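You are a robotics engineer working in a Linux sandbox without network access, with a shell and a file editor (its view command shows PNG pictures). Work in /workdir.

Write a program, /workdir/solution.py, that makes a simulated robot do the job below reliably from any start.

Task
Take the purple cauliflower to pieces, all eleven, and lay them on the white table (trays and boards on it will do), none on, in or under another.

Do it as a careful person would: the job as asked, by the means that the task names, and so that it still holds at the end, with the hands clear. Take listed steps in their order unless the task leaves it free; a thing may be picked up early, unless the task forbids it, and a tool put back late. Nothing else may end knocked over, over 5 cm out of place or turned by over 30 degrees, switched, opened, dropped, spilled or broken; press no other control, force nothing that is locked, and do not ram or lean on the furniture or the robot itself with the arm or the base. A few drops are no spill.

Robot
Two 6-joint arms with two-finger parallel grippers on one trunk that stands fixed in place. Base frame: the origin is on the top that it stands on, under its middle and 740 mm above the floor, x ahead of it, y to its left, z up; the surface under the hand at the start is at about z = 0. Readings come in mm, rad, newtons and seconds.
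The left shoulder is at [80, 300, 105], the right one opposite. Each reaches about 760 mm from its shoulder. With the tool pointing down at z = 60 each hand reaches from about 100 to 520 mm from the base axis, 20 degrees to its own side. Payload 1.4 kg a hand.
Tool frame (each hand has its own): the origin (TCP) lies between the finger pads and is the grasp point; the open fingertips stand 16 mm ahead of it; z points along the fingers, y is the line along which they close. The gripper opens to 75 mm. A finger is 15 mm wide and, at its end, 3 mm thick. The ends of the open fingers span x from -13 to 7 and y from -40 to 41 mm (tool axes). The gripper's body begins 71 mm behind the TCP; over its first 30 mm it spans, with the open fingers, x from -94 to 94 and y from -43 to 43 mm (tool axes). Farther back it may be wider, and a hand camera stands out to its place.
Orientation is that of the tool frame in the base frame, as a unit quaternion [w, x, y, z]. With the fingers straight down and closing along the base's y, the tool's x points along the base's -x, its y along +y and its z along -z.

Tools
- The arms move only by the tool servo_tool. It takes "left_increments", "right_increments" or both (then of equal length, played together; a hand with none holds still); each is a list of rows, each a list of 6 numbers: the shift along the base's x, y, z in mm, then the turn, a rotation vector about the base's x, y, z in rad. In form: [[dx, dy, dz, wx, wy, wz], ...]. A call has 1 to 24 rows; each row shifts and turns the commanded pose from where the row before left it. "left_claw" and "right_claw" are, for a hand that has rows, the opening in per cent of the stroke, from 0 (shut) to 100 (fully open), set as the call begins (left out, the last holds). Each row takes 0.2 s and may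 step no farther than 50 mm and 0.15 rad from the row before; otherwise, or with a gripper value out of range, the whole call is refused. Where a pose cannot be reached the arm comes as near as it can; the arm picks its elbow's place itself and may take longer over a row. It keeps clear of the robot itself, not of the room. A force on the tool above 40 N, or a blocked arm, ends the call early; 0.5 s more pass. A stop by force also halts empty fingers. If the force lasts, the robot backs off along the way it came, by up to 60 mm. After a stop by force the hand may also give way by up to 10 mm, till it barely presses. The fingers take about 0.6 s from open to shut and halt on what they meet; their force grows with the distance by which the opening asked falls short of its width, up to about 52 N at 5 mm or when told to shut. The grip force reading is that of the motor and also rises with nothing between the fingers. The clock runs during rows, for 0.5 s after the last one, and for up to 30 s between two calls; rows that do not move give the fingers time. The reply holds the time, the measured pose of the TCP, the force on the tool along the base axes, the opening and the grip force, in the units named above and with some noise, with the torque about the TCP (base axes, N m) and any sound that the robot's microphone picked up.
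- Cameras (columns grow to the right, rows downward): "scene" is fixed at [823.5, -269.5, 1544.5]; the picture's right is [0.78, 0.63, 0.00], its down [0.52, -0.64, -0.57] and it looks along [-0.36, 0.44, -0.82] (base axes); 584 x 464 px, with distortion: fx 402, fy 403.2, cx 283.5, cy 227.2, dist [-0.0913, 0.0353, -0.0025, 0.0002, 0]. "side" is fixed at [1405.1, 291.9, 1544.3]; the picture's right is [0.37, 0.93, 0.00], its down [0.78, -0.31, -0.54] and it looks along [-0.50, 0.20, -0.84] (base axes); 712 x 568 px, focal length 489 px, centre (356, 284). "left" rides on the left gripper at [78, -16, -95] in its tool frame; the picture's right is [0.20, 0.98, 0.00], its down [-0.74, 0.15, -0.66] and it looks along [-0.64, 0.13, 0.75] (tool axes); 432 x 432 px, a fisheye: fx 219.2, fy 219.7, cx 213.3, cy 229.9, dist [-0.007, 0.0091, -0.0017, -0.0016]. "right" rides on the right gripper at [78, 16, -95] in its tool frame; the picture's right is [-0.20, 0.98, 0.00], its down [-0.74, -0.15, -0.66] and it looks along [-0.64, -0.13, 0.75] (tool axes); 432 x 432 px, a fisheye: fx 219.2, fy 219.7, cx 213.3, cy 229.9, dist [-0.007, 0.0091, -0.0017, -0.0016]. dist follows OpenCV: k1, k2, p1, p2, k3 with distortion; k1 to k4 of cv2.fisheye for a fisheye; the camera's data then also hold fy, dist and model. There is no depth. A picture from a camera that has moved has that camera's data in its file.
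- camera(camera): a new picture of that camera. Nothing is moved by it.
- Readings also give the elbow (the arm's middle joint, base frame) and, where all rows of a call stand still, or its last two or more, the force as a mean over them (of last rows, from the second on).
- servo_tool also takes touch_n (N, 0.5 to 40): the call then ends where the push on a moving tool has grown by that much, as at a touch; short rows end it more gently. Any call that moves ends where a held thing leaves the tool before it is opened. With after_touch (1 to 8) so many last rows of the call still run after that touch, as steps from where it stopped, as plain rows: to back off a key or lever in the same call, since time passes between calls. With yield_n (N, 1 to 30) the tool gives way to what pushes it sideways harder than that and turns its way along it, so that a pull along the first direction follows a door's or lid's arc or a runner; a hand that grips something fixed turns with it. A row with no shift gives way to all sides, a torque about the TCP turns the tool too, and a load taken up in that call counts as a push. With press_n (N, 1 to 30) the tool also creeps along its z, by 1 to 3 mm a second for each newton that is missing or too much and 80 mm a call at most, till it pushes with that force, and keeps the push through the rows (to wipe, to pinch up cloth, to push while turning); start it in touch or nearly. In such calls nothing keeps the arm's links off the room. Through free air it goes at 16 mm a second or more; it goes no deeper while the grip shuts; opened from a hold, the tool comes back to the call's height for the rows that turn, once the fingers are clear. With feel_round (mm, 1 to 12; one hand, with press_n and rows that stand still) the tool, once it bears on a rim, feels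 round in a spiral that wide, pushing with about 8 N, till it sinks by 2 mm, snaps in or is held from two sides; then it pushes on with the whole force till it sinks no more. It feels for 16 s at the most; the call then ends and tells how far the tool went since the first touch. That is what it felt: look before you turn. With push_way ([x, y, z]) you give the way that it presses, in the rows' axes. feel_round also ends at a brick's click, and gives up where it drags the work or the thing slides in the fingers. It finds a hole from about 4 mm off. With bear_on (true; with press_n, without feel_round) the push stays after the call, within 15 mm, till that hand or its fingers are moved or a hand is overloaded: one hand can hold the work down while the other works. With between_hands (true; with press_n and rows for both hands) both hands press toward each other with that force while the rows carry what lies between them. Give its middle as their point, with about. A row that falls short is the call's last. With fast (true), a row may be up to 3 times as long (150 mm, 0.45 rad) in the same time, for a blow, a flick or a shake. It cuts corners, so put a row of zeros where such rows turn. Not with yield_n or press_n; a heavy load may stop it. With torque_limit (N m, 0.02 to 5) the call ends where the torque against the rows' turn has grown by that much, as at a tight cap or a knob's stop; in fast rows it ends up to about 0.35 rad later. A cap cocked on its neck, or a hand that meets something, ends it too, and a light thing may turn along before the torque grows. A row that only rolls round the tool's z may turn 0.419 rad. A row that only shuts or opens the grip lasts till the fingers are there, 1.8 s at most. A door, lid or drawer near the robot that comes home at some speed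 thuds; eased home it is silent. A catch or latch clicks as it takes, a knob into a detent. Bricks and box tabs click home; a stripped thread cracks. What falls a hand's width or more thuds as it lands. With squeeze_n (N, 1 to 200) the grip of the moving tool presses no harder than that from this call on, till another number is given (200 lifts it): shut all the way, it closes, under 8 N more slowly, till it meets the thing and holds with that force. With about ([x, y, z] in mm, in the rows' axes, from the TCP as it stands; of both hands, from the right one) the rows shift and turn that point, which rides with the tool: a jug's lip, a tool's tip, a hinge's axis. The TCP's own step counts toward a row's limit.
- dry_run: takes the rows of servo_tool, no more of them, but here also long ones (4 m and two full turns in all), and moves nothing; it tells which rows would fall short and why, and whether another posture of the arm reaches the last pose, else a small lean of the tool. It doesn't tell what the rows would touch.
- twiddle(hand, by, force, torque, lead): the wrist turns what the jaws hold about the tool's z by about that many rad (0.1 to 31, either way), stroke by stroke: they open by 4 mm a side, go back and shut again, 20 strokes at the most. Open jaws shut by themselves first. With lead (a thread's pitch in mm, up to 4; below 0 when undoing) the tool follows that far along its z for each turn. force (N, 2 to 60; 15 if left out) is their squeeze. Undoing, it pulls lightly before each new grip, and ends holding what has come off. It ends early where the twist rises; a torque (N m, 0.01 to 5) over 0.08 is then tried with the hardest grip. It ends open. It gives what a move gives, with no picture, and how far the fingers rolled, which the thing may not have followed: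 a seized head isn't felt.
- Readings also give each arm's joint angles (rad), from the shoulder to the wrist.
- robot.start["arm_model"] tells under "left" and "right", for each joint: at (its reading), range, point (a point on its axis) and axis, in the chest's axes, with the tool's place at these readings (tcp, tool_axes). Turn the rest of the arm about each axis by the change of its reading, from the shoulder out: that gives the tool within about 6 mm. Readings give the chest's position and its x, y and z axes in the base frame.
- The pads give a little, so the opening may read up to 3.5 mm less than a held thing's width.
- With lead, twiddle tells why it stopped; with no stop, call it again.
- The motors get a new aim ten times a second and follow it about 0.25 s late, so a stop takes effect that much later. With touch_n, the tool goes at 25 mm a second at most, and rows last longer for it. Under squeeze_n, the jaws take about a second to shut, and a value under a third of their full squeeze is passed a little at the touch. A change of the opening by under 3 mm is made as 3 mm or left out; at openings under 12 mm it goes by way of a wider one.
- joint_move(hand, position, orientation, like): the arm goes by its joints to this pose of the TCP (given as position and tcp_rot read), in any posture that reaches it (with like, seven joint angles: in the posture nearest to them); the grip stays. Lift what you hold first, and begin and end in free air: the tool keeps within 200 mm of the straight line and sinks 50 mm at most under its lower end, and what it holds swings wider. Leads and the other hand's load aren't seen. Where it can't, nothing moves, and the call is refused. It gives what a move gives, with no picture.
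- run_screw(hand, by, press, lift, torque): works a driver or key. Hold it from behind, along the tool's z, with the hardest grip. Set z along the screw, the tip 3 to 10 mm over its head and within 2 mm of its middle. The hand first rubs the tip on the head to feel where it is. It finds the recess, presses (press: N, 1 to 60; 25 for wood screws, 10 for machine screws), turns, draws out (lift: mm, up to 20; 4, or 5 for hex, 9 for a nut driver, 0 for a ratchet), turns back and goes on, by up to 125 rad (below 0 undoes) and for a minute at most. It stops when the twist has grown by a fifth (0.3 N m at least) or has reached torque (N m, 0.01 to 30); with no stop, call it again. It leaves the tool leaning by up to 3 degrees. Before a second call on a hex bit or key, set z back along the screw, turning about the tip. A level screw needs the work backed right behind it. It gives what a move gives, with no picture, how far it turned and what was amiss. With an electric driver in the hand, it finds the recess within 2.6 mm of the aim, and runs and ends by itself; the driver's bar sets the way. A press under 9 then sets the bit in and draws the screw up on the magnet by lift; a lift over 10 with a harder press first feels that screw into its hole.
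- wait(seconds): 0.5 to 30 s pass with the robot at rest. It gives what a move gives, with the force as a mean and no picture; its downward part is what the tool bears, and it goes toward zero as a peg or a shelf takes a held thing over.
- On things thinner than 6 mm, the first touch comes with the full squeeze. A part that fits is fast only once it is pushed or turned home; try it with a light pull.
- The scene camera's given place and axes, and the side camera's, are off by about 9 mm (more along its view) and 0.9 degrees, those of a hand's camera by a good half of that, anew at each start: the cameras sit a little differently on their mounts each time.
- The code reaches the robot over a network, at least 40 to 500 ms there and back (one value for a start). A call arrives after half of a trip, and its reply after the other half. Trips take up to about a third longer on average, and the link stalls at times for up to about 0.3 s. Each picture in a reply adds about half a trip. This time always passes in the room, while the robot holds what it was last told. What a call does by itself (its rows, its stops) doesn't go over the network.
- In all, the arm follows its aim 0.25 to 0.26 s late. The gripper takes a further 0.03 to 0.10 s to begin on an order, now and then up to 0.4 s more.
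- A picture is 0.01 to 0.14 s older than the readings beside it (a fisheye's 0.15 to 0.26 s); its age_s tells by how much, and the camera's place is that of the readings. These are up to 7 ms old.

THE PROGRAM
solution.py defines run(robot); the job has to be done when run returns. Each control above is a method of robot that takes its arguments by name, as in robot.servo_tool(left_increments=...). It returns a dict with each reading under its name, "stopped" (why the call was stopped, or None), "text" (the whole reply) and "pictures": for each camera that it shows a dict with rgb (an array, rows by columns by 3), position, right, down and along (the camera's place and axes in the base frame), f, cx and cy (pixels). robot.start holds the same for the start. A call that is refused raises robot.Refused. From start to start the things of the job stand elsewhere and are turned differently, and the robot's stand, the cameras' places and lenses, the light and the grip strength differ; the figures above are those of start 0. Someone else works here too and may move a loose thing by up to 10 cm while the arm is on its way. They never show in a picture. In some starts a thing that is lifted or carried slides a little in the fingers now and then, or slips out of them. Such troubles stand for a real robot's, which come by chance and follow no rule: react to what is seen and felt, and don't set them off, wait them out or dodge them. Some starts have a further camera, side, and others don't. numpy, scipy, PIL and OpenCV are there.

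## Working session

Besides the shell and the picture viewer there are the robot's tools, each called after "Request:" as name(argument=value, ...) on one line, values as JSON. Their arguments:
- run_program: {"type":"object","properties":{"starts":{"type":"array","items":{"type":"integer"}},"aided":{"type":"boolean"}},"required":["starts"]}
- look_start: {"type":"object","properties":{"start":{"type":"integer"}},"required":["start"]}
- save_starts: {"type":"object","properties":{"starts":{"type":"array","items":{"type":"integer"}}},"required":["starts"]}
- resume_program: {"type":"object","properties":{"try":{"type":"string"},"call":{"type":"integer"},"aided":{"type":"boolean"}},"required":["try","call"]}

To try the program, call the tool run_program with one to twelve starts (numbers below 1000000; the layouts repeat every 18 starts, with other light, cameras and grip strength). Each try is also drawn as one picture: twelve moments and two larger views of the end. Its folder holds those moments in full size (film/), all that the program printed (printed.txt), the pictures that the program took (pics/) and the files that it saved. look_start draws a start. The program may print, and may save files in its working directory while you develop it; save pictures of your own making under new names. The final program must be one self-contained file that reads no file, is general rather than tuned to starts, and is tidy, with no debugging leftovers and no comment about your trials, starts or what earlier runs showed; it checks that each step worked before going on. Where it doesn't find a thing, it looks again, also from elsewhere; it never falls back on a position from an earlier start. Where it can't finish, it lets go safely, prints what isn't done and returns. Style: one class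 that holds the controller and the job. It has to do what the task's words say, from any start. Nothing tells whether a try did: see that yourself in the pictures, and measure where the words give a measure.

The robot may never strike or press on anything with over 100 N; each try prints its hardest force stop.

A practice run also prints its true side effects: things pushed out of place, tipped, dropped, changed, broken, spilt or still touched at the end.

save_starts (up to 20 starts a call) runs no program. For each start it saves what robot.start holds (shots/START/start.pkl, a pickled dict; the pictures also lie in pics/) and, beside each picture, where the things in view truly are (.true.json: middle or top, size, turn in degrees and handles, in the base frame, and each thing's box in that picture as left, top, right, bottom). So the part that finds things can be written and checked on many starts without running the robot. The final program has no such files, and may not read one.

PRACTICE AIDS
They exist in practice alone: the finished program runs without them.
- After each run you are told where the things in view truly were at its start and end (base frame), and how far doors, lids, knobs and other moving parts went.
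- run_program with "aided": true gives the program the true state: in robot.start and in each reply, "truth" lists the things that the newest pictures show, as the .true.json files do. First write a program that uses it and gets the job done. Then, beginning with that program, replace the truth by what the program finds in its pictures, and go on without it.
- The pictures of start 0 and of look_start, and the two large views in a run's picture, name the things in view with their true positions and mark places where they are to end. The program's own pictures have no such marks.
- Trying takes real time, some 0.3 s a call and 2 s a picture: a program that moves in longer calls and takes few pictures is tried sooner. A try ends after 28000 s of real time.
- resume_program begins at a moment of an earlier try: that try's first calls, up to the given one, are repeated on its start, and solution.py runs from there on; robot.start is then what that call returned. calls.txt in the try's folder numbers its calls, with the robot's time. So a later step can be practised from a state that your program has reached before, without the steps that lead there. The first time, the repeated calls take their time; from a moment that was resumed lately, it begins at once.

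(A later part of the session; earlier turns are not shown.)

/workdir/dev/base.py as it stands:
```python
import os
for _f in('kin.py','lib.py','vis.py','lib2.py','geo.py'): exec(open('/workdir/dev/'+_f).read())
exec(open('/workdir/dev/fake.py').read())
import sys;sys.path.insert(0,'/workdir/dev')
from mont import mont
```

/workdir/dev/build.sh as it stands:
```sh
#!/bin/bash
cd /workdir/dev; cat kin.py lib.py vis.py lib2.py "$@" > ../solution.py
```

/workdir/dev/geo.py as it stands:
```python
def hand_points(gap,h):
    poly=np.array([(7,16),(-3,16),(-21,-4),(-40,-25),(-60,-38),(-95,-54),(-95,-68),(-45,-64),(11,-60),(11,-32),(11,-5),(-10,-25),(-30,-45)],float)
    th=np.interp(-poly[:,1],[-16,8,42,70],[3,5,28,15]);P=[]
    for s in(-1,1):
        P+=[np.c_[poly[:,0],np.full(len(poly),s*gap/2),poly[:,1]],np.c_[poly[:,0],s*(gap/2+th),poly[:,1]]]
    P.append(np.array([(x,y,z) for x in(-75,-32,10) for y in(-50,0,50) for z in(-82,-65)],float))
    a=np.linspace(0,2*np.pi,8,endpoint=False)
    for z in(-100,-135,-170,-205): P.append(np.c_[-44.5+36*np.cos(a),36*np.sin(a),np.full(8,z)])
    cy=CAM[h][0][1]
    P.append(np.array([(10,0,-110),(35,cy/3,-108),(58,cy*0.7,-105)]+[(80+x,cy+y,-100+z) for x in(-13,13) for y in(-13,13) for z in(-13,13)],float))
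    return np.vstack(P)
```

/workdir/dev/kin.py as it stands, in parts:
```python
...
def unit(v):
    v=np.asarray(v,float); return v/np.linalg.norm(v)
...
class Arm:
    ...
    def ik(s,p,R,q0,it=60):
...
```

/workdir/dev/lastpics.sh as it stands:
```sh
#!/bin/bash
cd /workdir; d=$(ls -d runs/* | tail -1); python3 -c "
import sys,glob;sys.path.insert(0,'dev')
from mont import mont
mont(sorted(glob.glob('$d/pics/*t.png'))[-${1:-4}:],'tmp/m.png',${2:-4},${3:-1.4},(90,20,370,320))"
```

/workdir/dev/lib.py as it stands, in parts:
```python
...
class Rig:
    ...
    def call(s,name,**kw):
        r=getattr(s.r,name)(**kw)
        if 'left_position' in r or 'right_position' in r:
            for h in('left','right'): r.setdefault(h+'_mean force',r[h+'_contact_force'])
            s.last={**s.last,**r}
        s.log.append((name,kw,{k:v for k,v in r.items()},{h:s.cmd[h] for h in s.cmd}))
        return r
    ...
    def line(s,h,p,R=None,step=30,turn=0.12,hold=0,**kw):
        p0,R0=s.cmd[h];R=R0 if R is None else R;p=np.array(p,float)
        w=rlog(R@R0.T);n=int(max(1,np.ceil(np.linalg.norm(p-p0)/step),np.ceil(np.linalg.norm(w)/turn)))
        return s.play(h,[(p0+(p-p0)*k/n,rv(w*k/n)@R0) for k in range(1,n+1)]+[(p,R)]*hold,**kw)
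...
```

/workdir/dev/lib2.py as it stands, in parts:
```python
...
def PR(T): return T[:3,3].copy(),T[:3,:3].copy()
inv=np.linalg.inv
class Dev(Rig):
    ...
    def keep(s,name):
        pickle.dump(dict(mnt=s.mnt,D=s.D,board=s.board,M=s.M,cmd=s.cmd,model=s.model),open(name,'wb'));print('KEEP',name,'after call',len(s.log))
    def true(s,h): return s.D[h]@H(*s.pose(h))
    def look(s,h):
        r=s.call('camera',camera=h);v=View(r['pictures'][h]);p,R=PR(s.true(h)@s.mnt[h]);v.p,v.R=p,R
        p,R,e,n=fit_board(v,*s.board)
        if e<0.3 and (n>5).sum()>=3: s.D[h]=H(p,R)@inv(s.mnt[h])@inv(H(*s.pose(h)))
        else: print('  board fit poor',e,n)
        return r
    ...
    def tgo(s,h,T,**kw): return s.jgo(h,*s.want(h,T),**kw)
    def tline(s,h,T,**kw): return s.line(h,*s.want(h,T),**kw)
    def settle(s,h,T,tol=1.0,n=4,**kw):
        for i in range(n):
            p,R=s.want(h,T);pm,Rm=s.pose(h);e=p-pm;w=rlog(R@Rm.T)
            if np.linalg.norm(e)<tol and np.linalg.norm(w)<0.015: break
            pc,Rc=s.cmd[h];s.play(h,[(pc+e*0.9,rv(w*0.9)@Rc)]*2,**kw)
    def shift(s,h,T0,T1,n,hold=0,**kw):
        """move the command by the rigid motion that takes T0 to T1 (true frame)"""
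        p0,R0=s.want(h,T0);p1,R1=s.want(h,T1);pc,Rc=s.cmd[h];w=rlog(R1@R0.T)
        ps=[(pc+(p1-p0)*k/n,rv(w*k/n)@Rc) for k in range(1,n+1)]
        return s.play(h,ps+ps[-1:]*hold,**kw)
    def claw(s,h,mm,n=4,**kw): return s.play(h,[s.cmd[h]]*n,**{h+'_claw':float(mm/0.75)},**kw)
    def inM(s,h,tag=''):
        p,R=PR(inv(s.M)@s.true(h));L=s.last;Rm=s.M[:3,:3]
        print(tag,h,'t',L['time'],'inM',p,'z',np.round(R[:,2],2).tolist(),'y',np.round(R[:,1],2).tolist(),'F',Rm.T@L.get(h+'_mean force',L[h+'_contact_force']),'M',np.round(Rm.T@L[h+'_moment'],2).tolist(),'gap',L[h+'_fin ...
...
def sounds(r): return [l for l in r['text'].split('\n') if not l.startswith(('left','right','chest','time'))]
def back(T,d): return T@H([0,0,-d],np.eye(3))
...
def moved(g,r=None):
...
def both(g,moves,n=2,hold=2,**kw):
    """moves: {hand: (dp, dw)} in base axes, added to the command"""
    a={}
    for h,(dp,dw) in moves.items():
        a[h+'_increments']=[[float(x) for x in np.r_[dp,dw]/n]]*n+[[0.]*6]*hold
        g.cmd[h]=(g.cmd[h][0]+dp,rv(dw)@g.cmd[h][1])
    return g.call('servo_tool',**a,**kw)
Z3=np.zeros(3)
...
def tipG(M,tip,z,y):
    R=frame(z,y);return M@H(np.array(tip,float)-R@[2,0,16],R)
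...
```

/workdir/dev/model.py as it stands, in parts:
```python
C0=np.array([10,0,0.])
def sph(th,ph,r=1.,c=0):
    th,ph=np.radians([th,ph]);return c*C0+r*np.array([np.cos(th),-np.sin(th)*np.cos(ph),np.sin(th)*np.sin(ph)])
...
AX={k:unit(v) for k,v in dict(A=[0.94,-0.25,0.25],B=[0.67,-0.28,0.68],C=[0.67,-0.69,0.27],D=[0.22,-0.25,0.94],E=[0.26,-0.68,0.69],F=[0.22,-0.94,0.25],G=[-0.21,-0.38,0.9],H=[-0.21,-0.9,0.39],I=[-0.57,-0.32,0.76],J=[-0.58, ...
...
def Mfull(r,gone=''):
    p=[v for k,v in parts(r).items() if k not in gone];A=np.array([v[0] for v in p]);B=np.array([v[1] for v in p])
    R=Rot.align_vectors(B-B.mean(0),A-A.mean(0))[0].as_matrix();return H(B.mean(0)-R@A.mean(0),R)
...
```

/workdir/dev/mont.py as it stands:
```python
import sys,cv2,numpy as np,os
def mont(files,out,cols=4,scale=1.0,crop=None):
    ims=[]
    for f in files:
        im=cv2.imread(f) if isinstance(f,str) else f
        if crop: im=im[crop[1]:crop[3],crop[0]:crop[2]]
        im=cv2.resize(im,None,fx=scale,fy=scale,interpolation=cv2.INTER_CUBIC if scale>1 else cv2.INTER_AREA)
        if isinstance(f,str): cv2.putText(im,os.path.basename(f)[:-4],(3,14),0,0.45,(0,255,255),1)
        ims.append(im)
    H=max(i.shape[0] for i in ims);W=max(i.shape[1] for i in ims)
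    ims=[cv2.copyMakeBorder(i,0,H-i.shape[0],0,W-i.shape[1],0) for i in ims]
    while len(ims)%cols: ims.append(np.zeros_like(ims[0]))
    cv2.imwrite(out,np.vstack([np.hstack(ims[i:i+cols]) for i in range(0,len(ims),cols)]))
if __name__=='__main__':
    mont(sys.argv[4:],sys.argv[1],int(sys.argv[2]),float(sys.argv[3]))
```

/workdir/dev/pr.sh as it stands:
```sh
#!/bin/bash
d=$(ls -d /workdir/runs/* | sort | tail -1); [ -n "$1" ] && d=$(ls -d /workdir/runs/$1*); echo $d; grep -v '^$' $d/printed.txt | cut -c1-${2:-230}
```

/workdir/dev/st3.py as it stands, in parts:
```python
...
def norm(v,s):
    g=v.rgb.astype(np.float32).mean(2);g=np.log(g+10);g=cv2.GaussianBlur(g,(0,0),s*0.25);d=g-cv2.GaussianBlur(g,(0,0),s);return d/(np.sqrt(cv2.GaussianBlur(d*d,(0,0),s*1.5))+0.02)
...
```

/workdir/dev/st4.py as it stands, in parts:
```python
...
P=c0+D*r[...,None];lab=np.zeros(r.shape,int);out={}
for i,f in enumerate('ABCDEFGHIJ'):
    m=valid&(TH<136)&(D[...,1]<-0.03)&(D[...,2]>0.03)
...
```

View /workdir/tmp/m.png

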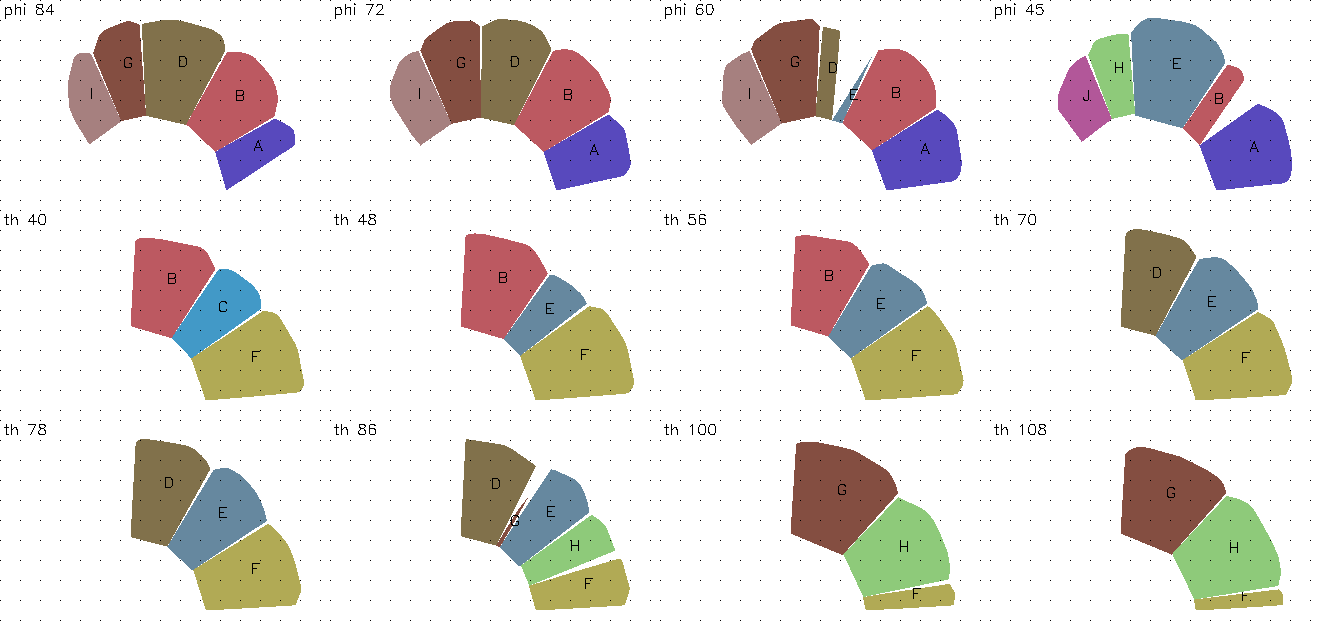

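```bash
cd /workdir; cat > tmp/a.py <<'E'
exec(open('/workdir/dev/base.py').read());exec(open('/workdir/dev/model.py').read())
HULL=pickle.load(open('/workdir/dev/hull.pkl','rb'))
names=np.concatenate([[f]*len(HULL[f]) for f in HULL]);X=np.vstack(list(HULL.values()))
for f,th1 in(('A',16),('B',46),('D',78),('G',103.5),('I',127)):
    p1=C0+sph(th1,90,44);print(f,p1)
    for b in(25,30,35,40,45,50):
        o=[]
        for dth in(-30,-15,0,15,30):
            u=sph(th1+dth,90);c=np.cos(np.radians(b))*np.array([0,-1,0])+np.sin(np.radians(b))*u
            z=-unit(u-c*(u@c));x=np.cross(c,z);Q=(X-p1)@np.c_[x,c,z]
            m=(np.abs(Q[:,0])<8)&(Q[:,2]<0);k=np.where(m)[0][Q[m,1].argmax()];L=unit(X[k]-p1)
            o.append('%s g%2.0f d%2.0f ax%.2f a%2.0f/%2.0f'%(names[k],Q[k,1],-Q[k,2],L@AX[f]/(L@c),np.degrees(np.arccos(-L[1])),np.degrees(np.arccos(L@c))))
        print(b,' | '.join(o))
E
python3 tmp/a.py
```

```text
A [52.3 -0.  12.1]
25 C g52 d 1 ax0.56 a26/ 5 | C g51 d 0 ax0.65 a26/ 5 | C g53 d 0 ax0.64 a26/ 6 | C g54 d 0 ax0.62 a25/ 0 | C g53 d 0 ax0.64 a26/ 7
30 A g42 d 1 ax0.61 a32/ 6 | A g42 d 1 ax0.68 a31/ 3 | C g43 d 1 ax0.71 a31/ 1 | C g50 d 0 ax0.67 a31/ 4 | C g50 d 0 ax0.67 a31/ 4
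35 A g42 d 2 ax0.73 a38/ 3 | A g42 d 2 ax0.75 a38/ 7 | A g42 d 4 ax0.83 a41/ 6 | A g41 d 4 ax0.84 a41/11 | B g46 d 2 ax0.61 a38/10
40 A g42 d 0 ax0.75 a40/ 2 | A g42 d 0 ax0.83 a41/ 7 | A g42 d 1 ax0.82 a41/ 2 | A g41 d 1 ax0.85 a42/11 | B g41 d12 ax0.79 a56/17
45 A g41 d 0 ax0.80 a45/ 2 | A g41 d 0 ax0.88 a46/ 8 | A g41 d 0 ax0.87 a46/ 2 | A g40 d 3 ax0.85 a49/ 5 | B g42 d 9 ax0.78 a57/14
50 A g36 d11 ax0.91 a66/16 | A g39 d 0 ax0.87 a50/ 3 | A g40 d 1 ax0.91 a52/11 | A g40 d 0 ax0.86 a51/ 2 | B g42 d 5 ax0.77 a57/10
B [40.6 -0.  31.7]
25 C g57 d 0 ax0.61 a25/ 0 | C g56 d 0 ax0.62 a26/ 7 | E g53 d 0 ax0.66 a26/ 9 | E g54 d 2 ax0.65 a27/ 5 | E g62 d 0 ax0.55 a26/ 7
30 B g48 d 5 ax0.80 a37/11 | B g49 d 6 ax0.80 a37/ 7 | B g48 d 6 ax0.81 a38/ 8 | E g53 d 0 ax0.67 a31/ 8 | E g54 d 0 ax0.66 a31/ 1
35 B g48 d 2 ax0.80 a38/ 9 | B g49 d 3 ax0.81 a39/ 4 | B g49 d 3 ax0.82 a38/ 5 | B g48 d 2 ax0.79 a37/ 2 | B g47 d 5 ax0.82 a42/ 9
40 B g48 d 0 ax0.81 a41/ 7 | B g49 d 0 ax0.83 a40/ 3 | B g49 d 0 ax0.84 a41/ 5 | B g48 d 3 ax0.83 a43/ 4 | B g48 d 2 ax0.83 a43/ 7
45 B g41 d 7 ax0.86 a55/10 | B g47 d 0 ax0.87 a45/ 3 | B g39 d14 ax1.05 a65/20 | B g48 d 1 ax0.85 a46/ 2 | B g48 d 1 ax0.84 a46/ 7
50 B g41 d 3 ax0.85 a55/ 5 | B g40 d11 ax1.03 a65/17 | B g40 d11 ax1.02 a65/15 | B g48 d 0 ax0.88 a50/ 2 | B g47 d 0 ax0.87 a50/ 7
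D [19.1 -0.  43. ]
25 E g61 d 0 ax0.56 a26/ 4 | E g60 d 1 ax0.63 a26/ 1 | E g59 d 0 ax0.64 a26/ 6 | E g56 d 3 ax0.67 a28/ 4 | G g56 d 1 ax0.56 a26/ 4
30 E g57 d 0 ax0.65 a30/ 1 | E g57 d 0 ax0.68 a30/ 1 | E g55 d 0 ax0.70 a31/ 7 | E g55 d 0 ax0.69 a30/ 1 | G g55 d 3 ax0.66 a33/ 3
35 E g48 d 0 ax0.73 a36/ 4 | D g49 d 7 ax0.85 a43/ 9 | D g49 d 6 ax0.85 a43/ 9 | G g54 d 1 ax0.71 a36/ 8 | G g55 d 0 ax0.67 a35/ 1
40 D g48 d 2 ax0.83 a43/ 9 | D g49 d 3 ax0.85 a44/ 6 | D g49 d 3 ax0.85 a44/ 7 | G g48 d 5 ax0.81 a47/11 | G g50 d 8 ax0.79 a50/10
45 D g48 d 1 ax0.86 a47/ 9 | D g49 d 0 ax0.86 a45/ 3 | D g49 d 1 ax0.87 a46/ 5 | G g48 d 1 ax0.80 a47/ 9 | G g50 d 4 ax0.78 a50/ 5
50 B g48 d 1 ax0.74 a51/ 9 | D g49 d 0 ax0.91 a50/ 6 | D g49 d 0 ax0.90 a50/ 4 | D g47 d 0 ax0.90 a51/ 4 | G g50 d 1 ax0.79 a51/ 2
G [-0.3 -0.  42.8]
25 E g62 d 0 ax0.63 a26/ 7 | G g56 d 0 ax0.73 a25/ 0 | G g55 d 1 ax0.74 a26/ 6 | G g54 d 0 ax0.74 a26/ 4 | G g53 d 0 ax0.72 a26/ 5
30 E g56 d 0 ax0.69 a31/ 5 | G g54 d 0 ax0.79 a31/ 3 | G g54 d 0 ax0.80 a31/ 3 | G g53 d 0 ax0.80 a31/ 6 | G g50 d 0 ax0.75 a30/ 2
35 G g55 d 0 ax0.76 a35/ 2 | G g48 d10 ax0.90 a48/15 | G g47 d10 ax0.95 a47/13 | G g46 d 8 ax0.95 a46/14 | I g46 d 1 ax0.69 a37/10
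40 G g49 d 4 ax0.82 a44/ 5 | G g49 d 6 ax0.89 a48/11 | G g48 d 6 ax0.94 a47/ 8 | G g47 d 4 ax0.94 a46/11 | G g43 d 3 ax0.86 a44/ 5
45 D g50 d 7 ax0.81 a54/12 | G g49 d 2 ax0.88 a48/ 9 | G g48 d 1 ax0.93 a47/ 5 | G g46 d 1 ax0.95 a47/10 | G g43 d 1 ax0.89 a47/ 6
50 D g50 d 3 ax0.80 a54/10 | G g48 d 0 ax0.91 a50/ 6 | G g46 d 3 ax0.97 a54/ 5 | G g43 d 0 ax0.92 a50/ 2 | I g42 d 0 ax0.81 a50/ 6
I [-16.5  -0.   35.1]
25 G g55 d 2 ax0.59 a28/ 8 | G g47 d 1 ax0.65 a27/ 7 | I g45 d 0 ax0.69 a27/ 8 | I g41 d 4 ax0.78 a31/10 | I g39 d 3 ax0.75 a30/10
30 G g52 d 0 ax0.65 a31/ 5 | I g45 d 1 ax0.71 a31/ 7 | I g44 d 0 ax0.75 a31/ 8 | I g41 d 0 ax0.77 a31/ 8 | I g38 d 0 ax0.76 a32/ 8
35 G g50 d 0 ax0.70 a36/ 4 | G g42 d 0 ax0.75 a36/ 9 | I g41 d 0 ax0.81 a35/ 1 | I g40 d 0 ax0.83 a36/10 | I g37 d 0 ax0.83 a37/11
40 G g45 d 8 ax0.82 a50/10 | G g42 d 3 ax0.82 a45/11 | I g39 d 0 ax0.86 a40/ 0 | I g38 d 0 ax0.88 a41/10 | I g27 d 6 ax0.92 a52/14
45 G g45 d 4 ax0.81 a50/ 6 | G g41 d 0 ax0.83 a47/10 | I g32 d12 ax1.06 a66/24 | I g27 d 3 ax0.90 a52/ 9 | I g27 d 3 ax0.90 a52/ 9
50 G g45 d 1 ax0.81 a52/ 5 | I g36 d 5 ax0.91 a59/14 | I g33 d 9 ax1.03 a66/20 | I g28 d 5 ax0.97 a59/ 9 | I g27 d 1 ax0.90 a52/ 7
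```

```bash
cd /workdir; cat > tmp/a.py <<'E'
exec(open('/workdir/dev/base.py').read());exec(open('/workdir/dev/model.py').read())
from scipy.spatial import ConvexHull
HULL=pickle.load(open('/workdir/dev/hull.pkl','rb'))
st=1.0
TH,PH=np.meshgrid(np.arange(5,140,st),np.arange(89.5,0,-st))
D=np.stack([np.cos(np.radians(TH)),-np.sin(np.radians(TH))*np.cos(np.radians(PH)),np.sin(np.radians(TH))*np.sin(np.radians(PH))],-1)
R=np.zeros(TH.shape);N=np.zeros(D.shape);L=np.full(TH.shape,-1)
for i,f in enumerate(HULL):
    E=ConvexHull(HULL[f]).equations;den=D@E[:,:3].T;num=-(E[:,3]+E[:,:3]@C0)
    t=num/den;hi=np.where(den>0,t,1e9);lo=np.where(den<0,t,-1e9).max(-1);k=hi.argmin(-1);hi=hi.min(-1);m=(hi>lo)&(hi>R)
    R[m]=hi[m];N[m]=E[k[m],:3];L[m]=i
P=C0+D*R[...,None];ims=[]
for f,th1 in(('A',16),('B',40),('B',52),('D',70),('D',86),('G',103.5),('I',127)):
    p1=C0+sph(th1,90,44);l=P-p1;d=np.linalg.norm(l,axis=-1);l/=d[...,None]
    ax=l@AX[f];a2=np.degrees(np.arccos((l*N).sum(-1).clip(-1,1)));a1=np.degrees(np.arccos(-l[...,1]))
    bad=(L=='ABCDEFGHIJ'.index(f))|(L<0)|(d>69)|(a1>31)
    a2w=ndi.maximum_filter(np.where(L<0,90,a2),5);o=[]
    for lim in(22,27,32):
        s=np.where(bad|(a2w>lim),-1,ax);k=np.unravel_index(s.argmax(),s.shape)
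        o.append('%s th%.0f ph%.0f ax%.2f gap%.0f a1 %.0f'%('ABCDEFGHIJ'[L[k]],TH[k],PH[k],s[k],d[k],a1[k]))
    print(f,th1,' | '.join(o))
    im=cv2.applyColorMap(np.clip(a2*255/60,0,255).astype(np.uint8),cv2.COLORMAP_TURBO);im[bad]//=3;im[L<0]=0
    im=cv2.resize(im,None,fx=3,fy=3,interpolation=cv2.INTER_NEAREST);axb=cv2.resize(ax,None,fx=3,fy=3)
    for v in(.4,.5,.6): im[np.abs(axb-v)<0.003]=255
    cv2.putText(im,f+str(th1),(3,14),0,0.5,(255,255,255),1);ims.append(im)
mont(ims,'/workdir/tmp/m.png',3)
E
python3 tmp/a.py
```

```text
A 16 C th53 ph10 ax0.36 gap66 a1 7 | C th52 ph12 ax0.39 gap66 a1 9 | C th51 ph12 ax0.41 gap66 a1 10
B 40 C th60 ph20 ax0.32 gap67 a1 7 | C th60 ph22 ax0.34 gap67 a1 7 | E th75 ph46 ax0.45 gap68 a1 30
B 52 A th5 ph90 ax-1.00 gap33 a1 90 | E th77 ph46 ax0.45 gap65 a1 24 | E th75 ph48 ax0.50 gap63 a1 26
D 70 E th86 ph42 ax0.44 gap65 a1 16 | E th76 ph48 ax0.58 gap61 a1 21 | E th75 ph48 ax0.60 gap61 a1 22
D 86 G th94 ph54 ax0.58 gap56 a1 27 | G th92 ph56 ax0.66 gap54 a1 30 | G th92 ph56 ax0.66 gap54 a1 30
G 103.5 I th116 ph50 ax0.59 gap49 a1 29 | I th116 ph52 ax0.61 gap49 a1 30 | I th116 ph52 ax0.61 gap49 a1 30
I 127 A th5 ph90 ax-1.00 gap72 a1 90 | G th99 ph50 ax0.48 gap61 a1 30 | G th99 ph50 ax0.50 gap61 a1 31
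```

View /workdir/tmp/m.png

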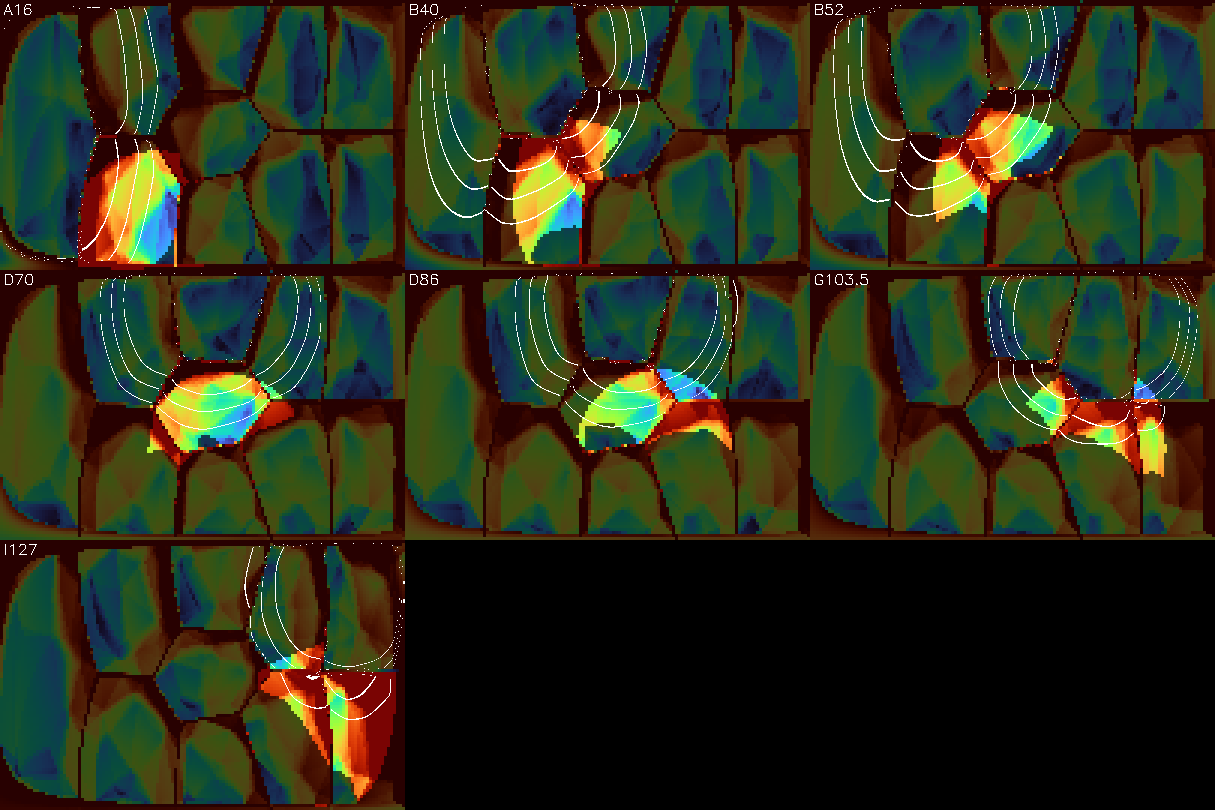

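```bash
cd /workdir; cat > dev/e28.py <<'E'
def squeezeG(M,p1,p2,sg=1):
    c=unit(np.array(p2)-p1);z=unit(np.cross(c,[1,0,0]));z*=-np.sign(z[2])
    return tipG(M,(np.array(p1)+p2)/2,z,sg*c)
def run(robot):
    g=Dev(robot);M=g.M;h='left'
    p1=C0+sph(76,90,43.5);p2=C0+sph(78,47,87);print(p1,p2,np.linalg.norm(p2-p1))
    G=squeezeG(M,p1,p2,1);a=g.arm[h]
    if a.ik(*PR(G),a.at)[1]>1 or abs(a.ik(*PR(G),a.at)[0][5])>1.7: G=squeezeG(M,p1,p2,-1)
    print(np.degrees(a.ik(*PR(G),a.at)[0]),a.ik(*PR(G),a.at)[1])
    g.line(h,[330,200,170])
    g.tgo(h,back(G,60),left_claw=100);g.look(h);g.settle(h,back(G,60),n=2)
    g.shift(h,back(G,60),back(G,20),5,hold=2);g.look(h);g.settle(h,back(G,20))
    g.shift(h,back(G,20),G,4,hold=2);g.look(h);g.settle(h,G,tol=0.7);g.inM(h,'at')
    g.keep('/workdir/dev/s2_DE.pkl')
    r=g.claw(h,0,10,squeeze_n=8);gap=r['left_finger_gap'];g.inM(h,'touch');g.look(h);moved(g)
    for F in range(16,60,5):
        r=g.claw(h,max(0,r['left_finger_gap']-7),4,squeeze_n=F)
        print(F,r['left_finger_gap'],r['left_gripper_force'],(inv(M)@g.true(h))[:3,3],r['left_mean force'],sounds(r))
        if 'pop' in r['text']: break
    g.look(h);moved(g)
    print('\n'*2500)
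E
dev/build.sh model.py e28.py
```

```text
(no output)
```

Request:
run_program(starts=[2], aided=true)

```text
start 2: the program ran to its end; ended at 51 s after 26 calls; force stops 0; side effects: floret p4 is still touched; picture: runs/051_start2/film.png
truly, at the start (base frame, mm): white table top [345.0, -31.0, 0.0], turned 90.0 degrees; purple cauliflower middle [202.0, -36.0, 31.0], turned 114.0 degrees; purple floret middle [177.0, 21.0, 30.0], turned 114.0 degrees; purple floret middle [183.0, 11.0, 55.0], turned 114.0 degrees; purple floret middle [193.0, -13.0, 71.0], turned 114.0 degrees; purple floret middle [213.0, 0.0, 56.0], turned 114.0 degrees; purple floret middle [228.0, 3.0, 32.0], turned 114.0 degrees; purple floret middle [210.0, -35.0, 67.0], turned 114.0 degrees; purple floret middle [234.0, -23.0, 38.0], turned 114.0 degrees; purple floret middle [213.0, -52.0, 55.0], turned 114.0 degrees; purple floret middle [231.0, -44.0, 35.0], turned 114.0 degrees; yellow parts board middle [210.0, -9.0, 6.0], turned -66.0 degrees; crank knob middle [305.0, -250.0, -222.0], turned 90.0 degrees; grinding ring middle [310.0, 195.0, -231.0], turned -90.0 degrees; green hopper middle [395.0, -140.0, -220.0], turned -90.0 degrees; bearing wheel middle [220.0, 195.0, -233.0], turned -90.0 degrees
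truly, at the end (base frame, mm): white table top [345.0, -31.0, 0.0], turned 90.0 degrees; purple cauliflower middle [215.0, -27.0, 33.0], turned 123.0 degrees; purple floret middle [181.0, 25.0, 31.0], turned 123.0 degrees; purple floret middle [187.0, 15.0, 56.0], turned 123.0 degrees; purple floret middle [208.0, 28.0, 37.0], turned 123.0 degrees; purple floret middle [199.0, -8.0, 72.0], turned 123.0 degrees; purple floret middle [218.0, 9.0, 59.0], turned 123.0 degrees; purple floret middle [235.0, 14.0, 37.0], turned 123.0 degrees; purple floret middle [220.0, -27.0, 69.0], turned 123.0 degrees; purple floret middle [243.0, -10.0, 42.0], turned 123.0 degrees; purple floret middle [226.0, -43.0, 56.0], turned 123.0 degrees; purple floret middle [243.0, -32.0, 38.0], turned 123.0 degrees; yellow parts board middle [210.0, -9.0, 6.0], turned -66.0 degrees; catch drawer middle [235.0, 30.0, -222.0], turned -90.0 degrees; hopper lid middle [305.0, -85.0, -229.0], turned -90.0 degrees; crank middle [210.0, -166.0, -228.0], turned -90.0 degrees
```

```bash
cd /workdir; dev/pr.sh; dev/lastpics.sh 4 4 1.3
```

```text
/workdir/runs/051_start2
[20.5 -0.  42.2] [ 28.1 -58.   62.2] 61.8605693999861
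[ 73.6  27.3  82.6  72.6 108.9  15. ] 0.004141481261008629
at left t 15.0 inM [ 22.5 -24.   67.9] z [0.0, -0.32, -0.95] y [0.13, -0.94, 0.32] F [-1.9  0.9  0.2] M [-0.03, 0.03, 0.05] gap 75.0 gf 0.0
KEEP /workdir/dev/s2_DE.pkl after call 14
touch left t 22.4 inM [ 22.5 -23.7  67.6] z [-0.0, -0.32, -0.95] y [0.13, -0.94, 0.32] F [-1.4  0.4  1. ] M [-0.03, -0.03, 0.0] gap 61.0 gf 5.5
   core [  0. -20.  19.] 114.0 0 10 odd: []
16 60.4 14.6 [ 22.6 -25.2  68. ] [0.08, -1.17, 0.87] []
21 60.4 16.5 [ 22.7 -25.6  68. ] [-0.07, -0.9, 1.09] []
26 60.2 21.9 [ 22.8 -25.5  68.1] [0.02, -1.0, 1.61] []
31 58.0 21.6 [ 22.8 -25.8  69.7] [-1.09, -0.88, 3.03] []
36 55.4 18.4 [ 23.7 -25.7  71.6] [-1.12, -1.02, 4.68] []
41 48.0 0.0 [ 23.7 -24.   76.6] [-0.94, -0.13, 2.13] []
46 41.2 0.3 [ 23.9 -24.6  76. ] [-0.37, -0.28, 1.55] []
STOP stopped in row 3 (left hand): the held thing left the tool; the comman
51 33.4 12.2 [ 24.9 -24.3  76.7] [-0.47, -0.04, 2.86] ['stopped in row 3 (left hand): the held thing left the tool; the commanded pose is now the measured one']
56 31.6 36.4 [ 28.1 -22.7  78.9] [-0.71, -0.96, 4.88] []
   core [  2. -35.  21.] 123.0 5 10 odd: []
```

View /workdir/tmp/m.png

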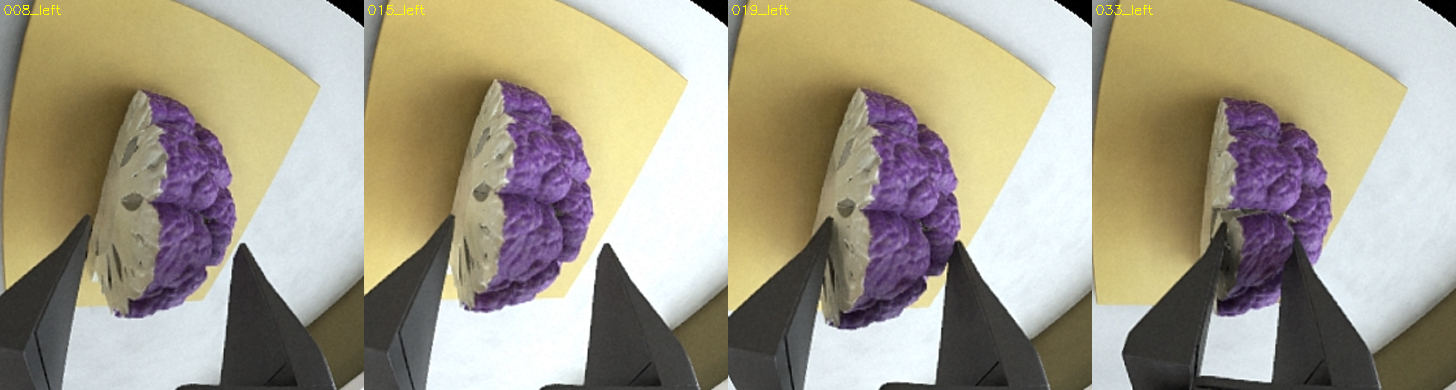

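```bash
cd /workdir; cat > dev/e29.py <<'E'
def run(robot):
    g=Dev(robot,'/workdir/dev/s2_DE.pkl');M=g.M;h='left'
    z=-unit([0.2,-0.15,0.96]);G=tipG(M,[24,-20,66],z,[0,-1,0])
    g.tline(h,back(G,25),hold=2,left_claw=52/0.75);g.settle(h,back(G,25));g.look(h);g.settle(h,back(G,20))
    u=G[:3,2];tip=lambda:(inv(M)@g.true(h)@[2,0,16,1])[:3]
    def st(t,r): print(t,tip(),'g %.1f/%.0f'%(r['left_finger_gap'],r['left_gripper_force']),'push %.1f'%(-u@r['left_mean force']),sounds(r))
    r=g.claw(h,44,3)
    for k in range(12):
        r=both(g,{h:(u*3,Z3)})
        if -u@r['left_mean force']>4: break
    st('down',r);g.keep('/workdir/dev/s2_Drim.pkl')
    r=g.claw(h,0,10,squeeze_n=6);st('6',r);g.call('camera',camera=h)
    for F in(12,18,24,27):
        r=g.claw(h,0,8,squeeze_n=F);st(F,r)
    g.call('camera',camera=h)
    r=g.claw(h,0,8,squeeze_n=F);st(F,r)
    r=g.claw(h,r['left_finger_gap']+3.2,2);st('open3',r);g.call('camera',camera=h)
    r=g.claw(h,50,3);st('open',r);g.call('camera',camera=h)
    r=g.claw(h,0,10,squeeze_n=6);st('6',r);g.call('camera',camera=h)
    print('\n'*2500)
E
dev/build.sh model.py e29.py
```

```text
(no output)
```

Request:
resume_program(try="051_start2", call=14, aided=true)

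```text
start 2: the program ran to its end; ended at 57 s after 33 calls; force stops 0; side effects: floret p4 is still touched; picture: runs/052_start2/film.png
truly, at the start (base frame, mm): white table top [345.0, -31.0, 0.0], turned 90.0 degrees; purple cauliflower middle [202.0, -36.0, 31.0], turned 114.0 degrees; purple floret middle [177.0, 21.0, 30.0], turned 114.0 degrees; purple floret middle [183.0, 11.0, 55.0], turned 114.0 degrees; purple floret middle [193.0, -13.0, 71.0], turned 114.0 degrees; purple floret middle [213.0, 0.0, 56.0], turned 114.0 degrees; purple floret middle [228.0, 3.0, 32.0], turned 114.0 degrees; purple floret middle [210.0, -35.0, 67.0], turned 114.0 degrees; purple floret middle [234.0, -23.0, 38.0], turned 114.0 degrees; purple floret middle [213.0, -52.0, 55.0], turned 114.0 degrees; purple floret middle [231.0, -44.0, 35.0], turned 114.0 degrees; yellow parts board middle [210.0, -9.0, 6.0], turned -66.0 degrees; crank knob middle [305.0, -250.0, -222.0], turned 90.0 degrees; grinding ring middle [310.0, 195.0, -231.0], turned -90.0 degrees; green hopper middle [395.0, -140.0, -220.0], turned -90.0 degrees; bearing wheel middle [220.0, 195.0, -233.0], turned -90.0 degrees
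truly, at the end (base frame, mm): white table top [345.0, -31.0, 0.0], turned 90.0 degrees; purple cauliflower middle [204.0, -41.0, 31.0], turned 118.0 degrees; purple floret middle [175.0, 13.0, 30.0], turned 118.0 degrees; purple floret middle [182.0, 4.0, 55.0], turned 118.0 degrees; purple floret middle [202.0, 14.0, 33.0], turned 118.0 degrees; purple floret middle [194.0, -19.0, 71.0], turned 118.0 degrees; purple floret middle [213.0, -4.0, 56.0], turned 118.0 degrees; purple floret middle [228.0, -1.0, 32.0], turned 118.0 degrees; purple floret middle [212.0, -40.0, 67.0], turned 118.0 degrees; purple floret middle [235.0, -26.0, 38.0], turned 118.0 degrees; purple floret middle [217.0, -57.0, 55.0], turned 118.0 degrees; purple floret middle [233.0, -48.0, 35.0], turned 118.0 degrees; yellow parts board middle [210.0, -9.0, 6.0], turned -66.0 degrees; catch drawer middle [235.0, 30.0, -222.0], turned -90.0 degrees; hopper lid middle [305.0, -85.0, -229.0], turned -90.0 degrees; crank knob middle [305.0, -250.0, -222.0], turned 90.0 degrees
```

```bash
cd /workdir; dev/pr.sh; dev/lastpics.sh 5 3 1.6
```

```text
/workdir/runs/052_start2
down [ 24.3 -20.8  71.6] g 44.0/0 push 5.8 []
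KEEP /workdir/dev/s2_Drim.pkl after call 19
6 [ 22.  -21.4  70.7] g 34.2/9 push 5.1 []
12 [ 21.1 -21.4  70.7] g 34.0/8 push 3.9 []
18 [ 19.8 -21.3  70.8] g 32.0/16 push 4.4 []
24 [ 18.4 -21.8  71.1] g 32.0/22 push 5.3 []
27 [ 18.2 -22.   71.1] g 31.8/27 push 4.5 []
27 [ 18.2 -22.1  71.2] g 31.8/27 push 4.7 []
open3 [ 18.2 -19.4  71.4] g 35.4/3 push 2.5 []
open [ 18.6 -17.   72. ] g 50.2/0 push 4.6 []
6 [ 19.2 -18.7  71.7] g 32.2/8 push 4.0 []
```

View /workdir/tmp/m.png

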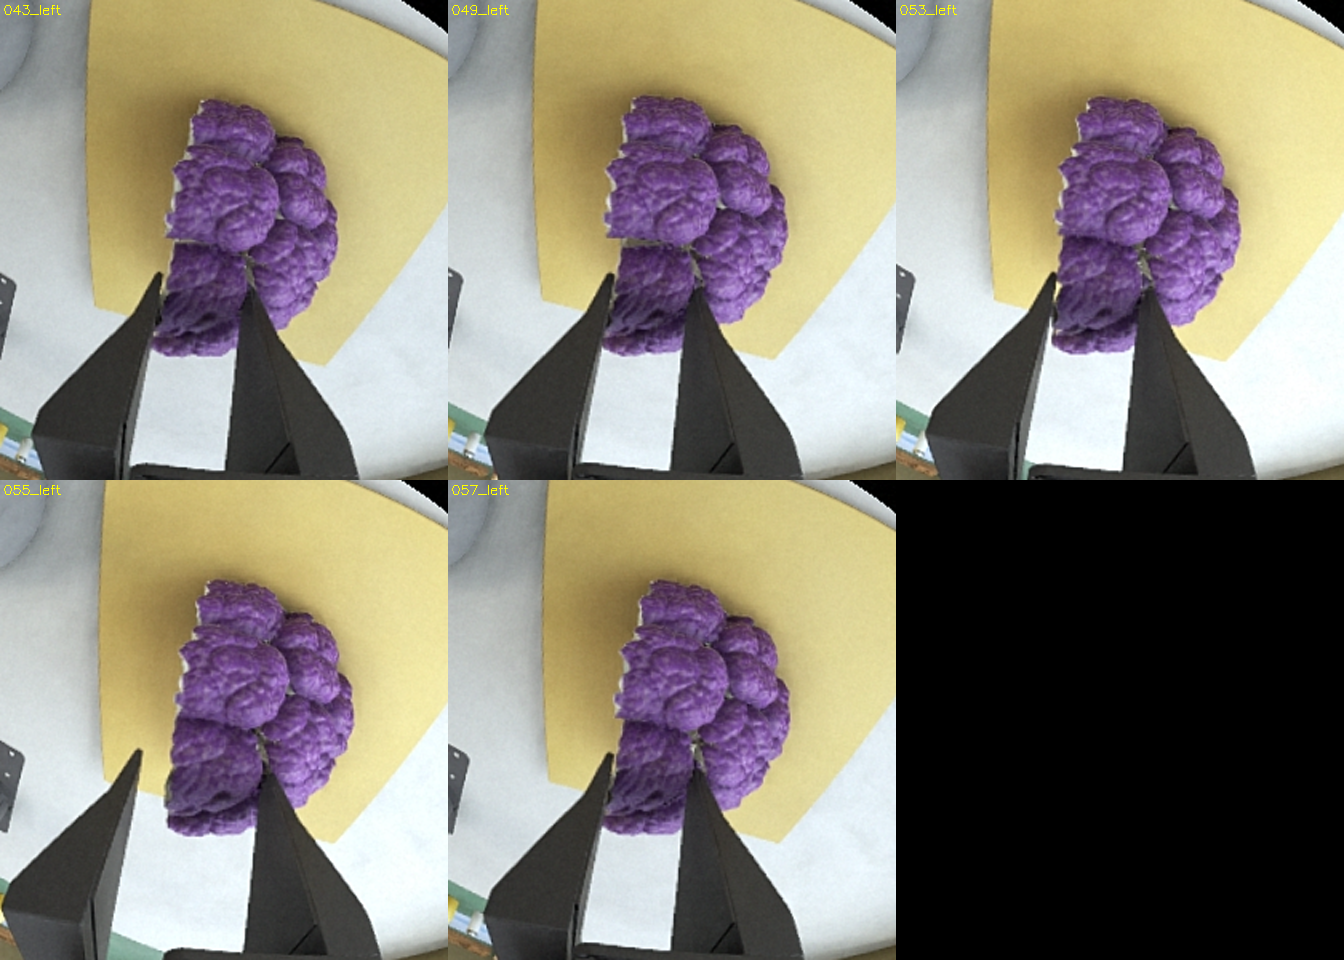

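```bash
cd /workdir; cat > dev/e30.py <<'E'
def run(robot):
    g=Dev(robot,'/workdir/dev/s2_Drim.pkl');M=g.M;h='left'
    u=g.true(h)[:3,2]
    def st(t,r):
        Mc=Mfull(g.call('camera',camera='right'),'D') if 0 else M
        T=inv(Mc)@g.true(h);gp=r['left_finger_gap']
        print(t,(T@[2,gp/2,16,1])[:3],'z',T[:3,2].round(2).tolist(),'g %.1f/%.0f'%(gp,r['left_gripper_force']),'F',g.true(h)[:3,:3].T@r['left_mean force'],sounds(r))
    r=g.claw(h,0,10,squeeze_n=7);st('7',r)
    r=both(g,{h:(M[:3,1]*-4,M[:3,0]*0.12)});st('tilt',r)
    u=g.true(h)[:3,2];y=g.true(h)[:3,1]
    for k in range(14):
        F=-u@r['left_mean force']
        r=both(g,{h:(u*np.clip(20-F,0,4),Z3)});st(k,r)
        if r['stopped']: break
        if k in(5,13): g.call('camera',camera=h)
    for k in range(6):
        r=both(g,{h:(Z3,y*0.2*(1 if k==0 else 2*(-1)**k if k<5 else -1))},n=4,hold=1);st('wig',r)
        F=-u@r['left_mean force'];r=both(g,{h:(u*np.clip(20-F,0,4),Z3)})
    moved(g,g.call('camera',camera=h))
    print('\n'*2500)
E
dev/build.sh model.py e30.py
```

```text
(no output)
```

Request:
resume_program(try="052_start2", call=33, aided=true)

```text
start 2: the program ran to its end; ended at 79 s after 31 calls; force stops 0; side effects: floret p2 is still touched; floret p4 is still touched; floret p5 is still touched; picture: runs/053_start2/film.png
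truly, at the start (base frame, mm): white table top [345.0, -31.0, 0.0], turned 90.0 degrees; purple cauliflower middle [202.0, -36.0, 31.0], turned 114.0 degrees; purple floret middle [177.0, 21.0, 30.0], turned 114.0 degrees; purple floret middle [183.0, 11.0, 55.0], turned 114.0 degrees; purple floret middle [193.0, -13.0, 71.0], turned 114.0 degrees; purple floret middle [213.0, 0.0, 56.0], turned 114.0 degrees; purple floret middle [228.0, 3.0, 32.0], turned 114.0 degrees; purple floret middle [210.0, -35.0, 67.0], turned 114.0 degrees; purple floret middle [234.0, -23.0, 38.0], turned 114.0 degrees; purple floret middle [213.0, -52.0, 55.0], turned 114.0 degrees; purple floret middle [231.0, -44.0, 35.0], turned 114.0 degrees; yellow parts board middle [210.0, -9.0, 6.0], turned -66.0 degrees; crank knob middle [305.0, -250.0, -222.0], turned 90.0 degrees; grinding ring middle [310.0, 195.0, -231.0], turned -90.0 degrees; green hopper middle [395.0, -140.0, -220.0], turned -90.0 degrees; bearing wheel middle [220.0, 195.0, -233.0], turned -90.0 degrees
truly, at the end (base frame, mm): white table top [345.0, -31.0, 0.0], turned 90.0 degrees; purple cauliflower middle [211.0, -75.0, 31.0], turned 111.0 degrees; purple floret middle [188.0, -17.0, 29.0], turned 111.0 degrees; purple floret middle [194.0, -27.0, 55.0], turned 111.0 degrees; purple floret middle [215.0, -20.0, 33.0], turned 111.0 degrees; purple floret middle [195.0, -53.0, 70.0], turned 110.0 degrees; purple floret middle [223.0, -40.0, 56.0], turned 111.0 degrees; purple floret middle [239.0, -38.0, 32.0], turned 111.0 degrees; purple floret middle [218.0, -75.0, 67.0], turned 111.0 degrees; purple floret middle [243.0, -64.0, 38.0], turned 111.0 degrees; purple floret middle [221.0, -92.0, 54.0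], turned 111.0 degrees; purple floret middle [238.0, -85.0, 34.0], turned 111.0 degrees; yellow parts board middle [210.0, -10.0, 6.0], turned -66.0 degrees; catch drawer middle [235.0, 30.0, -222.0], turned -90.0 degrees; hopper lid middle [305.0, -85.0, -229.0], turned -90.0 degrees; crank middle [210.0, -166.0, -228.0], turned -90.0 degrees
```

```bash
cd /workdir; cat runs/052_start2/calls.txt | cut -c1-100 | tail -22; dev/pr.sh; dev/lastpics.sh 3 3 1.6
```

```text
26 27.5 s servo_tool
27 28.8 s servo_tool
28 30.3 s servo_tool
29 31.7 s servo_tool
30 33.0 s servo_tool
31 34.4 s servo_tool
32 35.7 s servo_tool
33 37.1 s servo_tool
34 39.9 s servo_tool
35 39.9 s camera
36 42.1 s servo_tool
37 44.8 s servo_tool
38 46.9 s servo_tool
39 49.1 s servo_tool
40 49.1 s camera
41 51.4 s servo_tool
42 52.3 s servo_tool
43 52.4 s camera
44 53.8 s servo_tool
45 53.8 s camera
46 57.2 s servo_tool
47 57.2 s camera
/workdir/runs/053_start2
7 [ 21.2 -38.4  68.2] z [-0.22, 0.15, -0.96] g 34.2/9 F [-2.1  0.2 -5.1] []
tilt [ 19.1 -42.9  70.2] z [-0.24, 0.23, -0.94] g 34.4/10 F [-1.4 -1.  -3.5] []
0 [ 19.1 -41.1  69.3] z [-0.24, 0.24, -0.94] g 34.4/9 F [-0.9 -0.4 -4.2] []
1 [ 19.1 -38.1  67.8] z [-0.24, 0.25, -0.94] g 34.2/9 F [-1.5 -1.6 -7.3] []
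2 [ 18.9 -37.1  67.5] z [-0.24, 0.26, -0.94] g 34.6/11 F [ -1.7  -1.8 -10.6] []
3 [ 18.2 -35.7  66.8] z [-0.24, 0.26, -0.93] g 34.4/9 F [ -1.8  -2.5 -11.9] []
4 [ 17.6 -34.7  66.8] z [-0.25, 0.26, -0.93] g 34.4/10 F [ -2.2  -2.  -14.2] []
5 [ 17.  -34.   66.4] z [-0.25, 0.26, -0.93] g 34.6/11 F [ -2.1  -2.7 -15.7] []
6 [ 16.6 -32.6  66.1] z [-0.26, 0.27, -0.93] g 33.6/5 F [ -1.8  -2.5 -17.2] []
7 [ 16.3 -32.4  65.9] z [-0.26, 0.27, -0.93] g 33.6/6 F [ -2.4  -2.4 -19.7] []
8 [ 15.8 -32.2  65.8] z [-0.26, 0.27, -0.93] g 33.6/5 F [ -2.4  -2.6 -19.4] []
9 [ 15.5 -32.1  65.8] z [-0.26, 0.27, -0.93] g 33.6/6 F [ -2.2  -2.6 -19.5] []
10 [ 15.2 -32.1  65.9] z [-0.26, 0.27, -0.93] g 33.6/5 F [ -2.8  -3.2 -20.2] []
11 [ 14.9 -32.   65.9] z [-0.26, 0.27, -0.93] g 33.6/6 F [ -2.5  -2.8 -19.8] []
12 [ 14.5 -31.5  65.9] z [-0.26, 0.27, -0.93] g 33.6/5 F [ -2.6  -2.9 -19.8] []
13 [ 14.2 -31.4  65.9] z [-0.26, 0.27, -0.93] g 33.6/5 F [ -2.3  -2.9 -19.5] []
wig [ 14.7 -30.8  67.9] z [-0.1, 0.28, -0.95] g 33.6/6 F [  0.2  -2.4 -17.6] []
wig [  5.5 -28.5  63.5] z [-0.45, 0.27, -0.85] g 33.4/3 F [ -3.   -3.4 -15. ] ['heard: pop']
wig [-10.  -24.5  59.9] z [-0.18, 0.3, -0.94] g 33.2/3 F [ -1.8  -4.1 -14.4] []
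wig [-14.5 -22.   47.7] z [-0.48, 0.3, -0.82] g 33.2/2 F [-4.9 -2.7 -8.2] []
wig [-10.4 -21.6  52.2] z [-0.16, 0.31, -0.94] g 32.0/3 F [ -0.5  -3.9 -13. ] []
wig [-14.4 -21.7  46.2] z [-0.32, 0.3, -0.9] g 32.0/3 F [ -5.2  -3.1 -14. ] []
   core [-40. -11.  19.] 111.0 0 10 odd: [([-13, -6, 58], 110.0, 9)]
```

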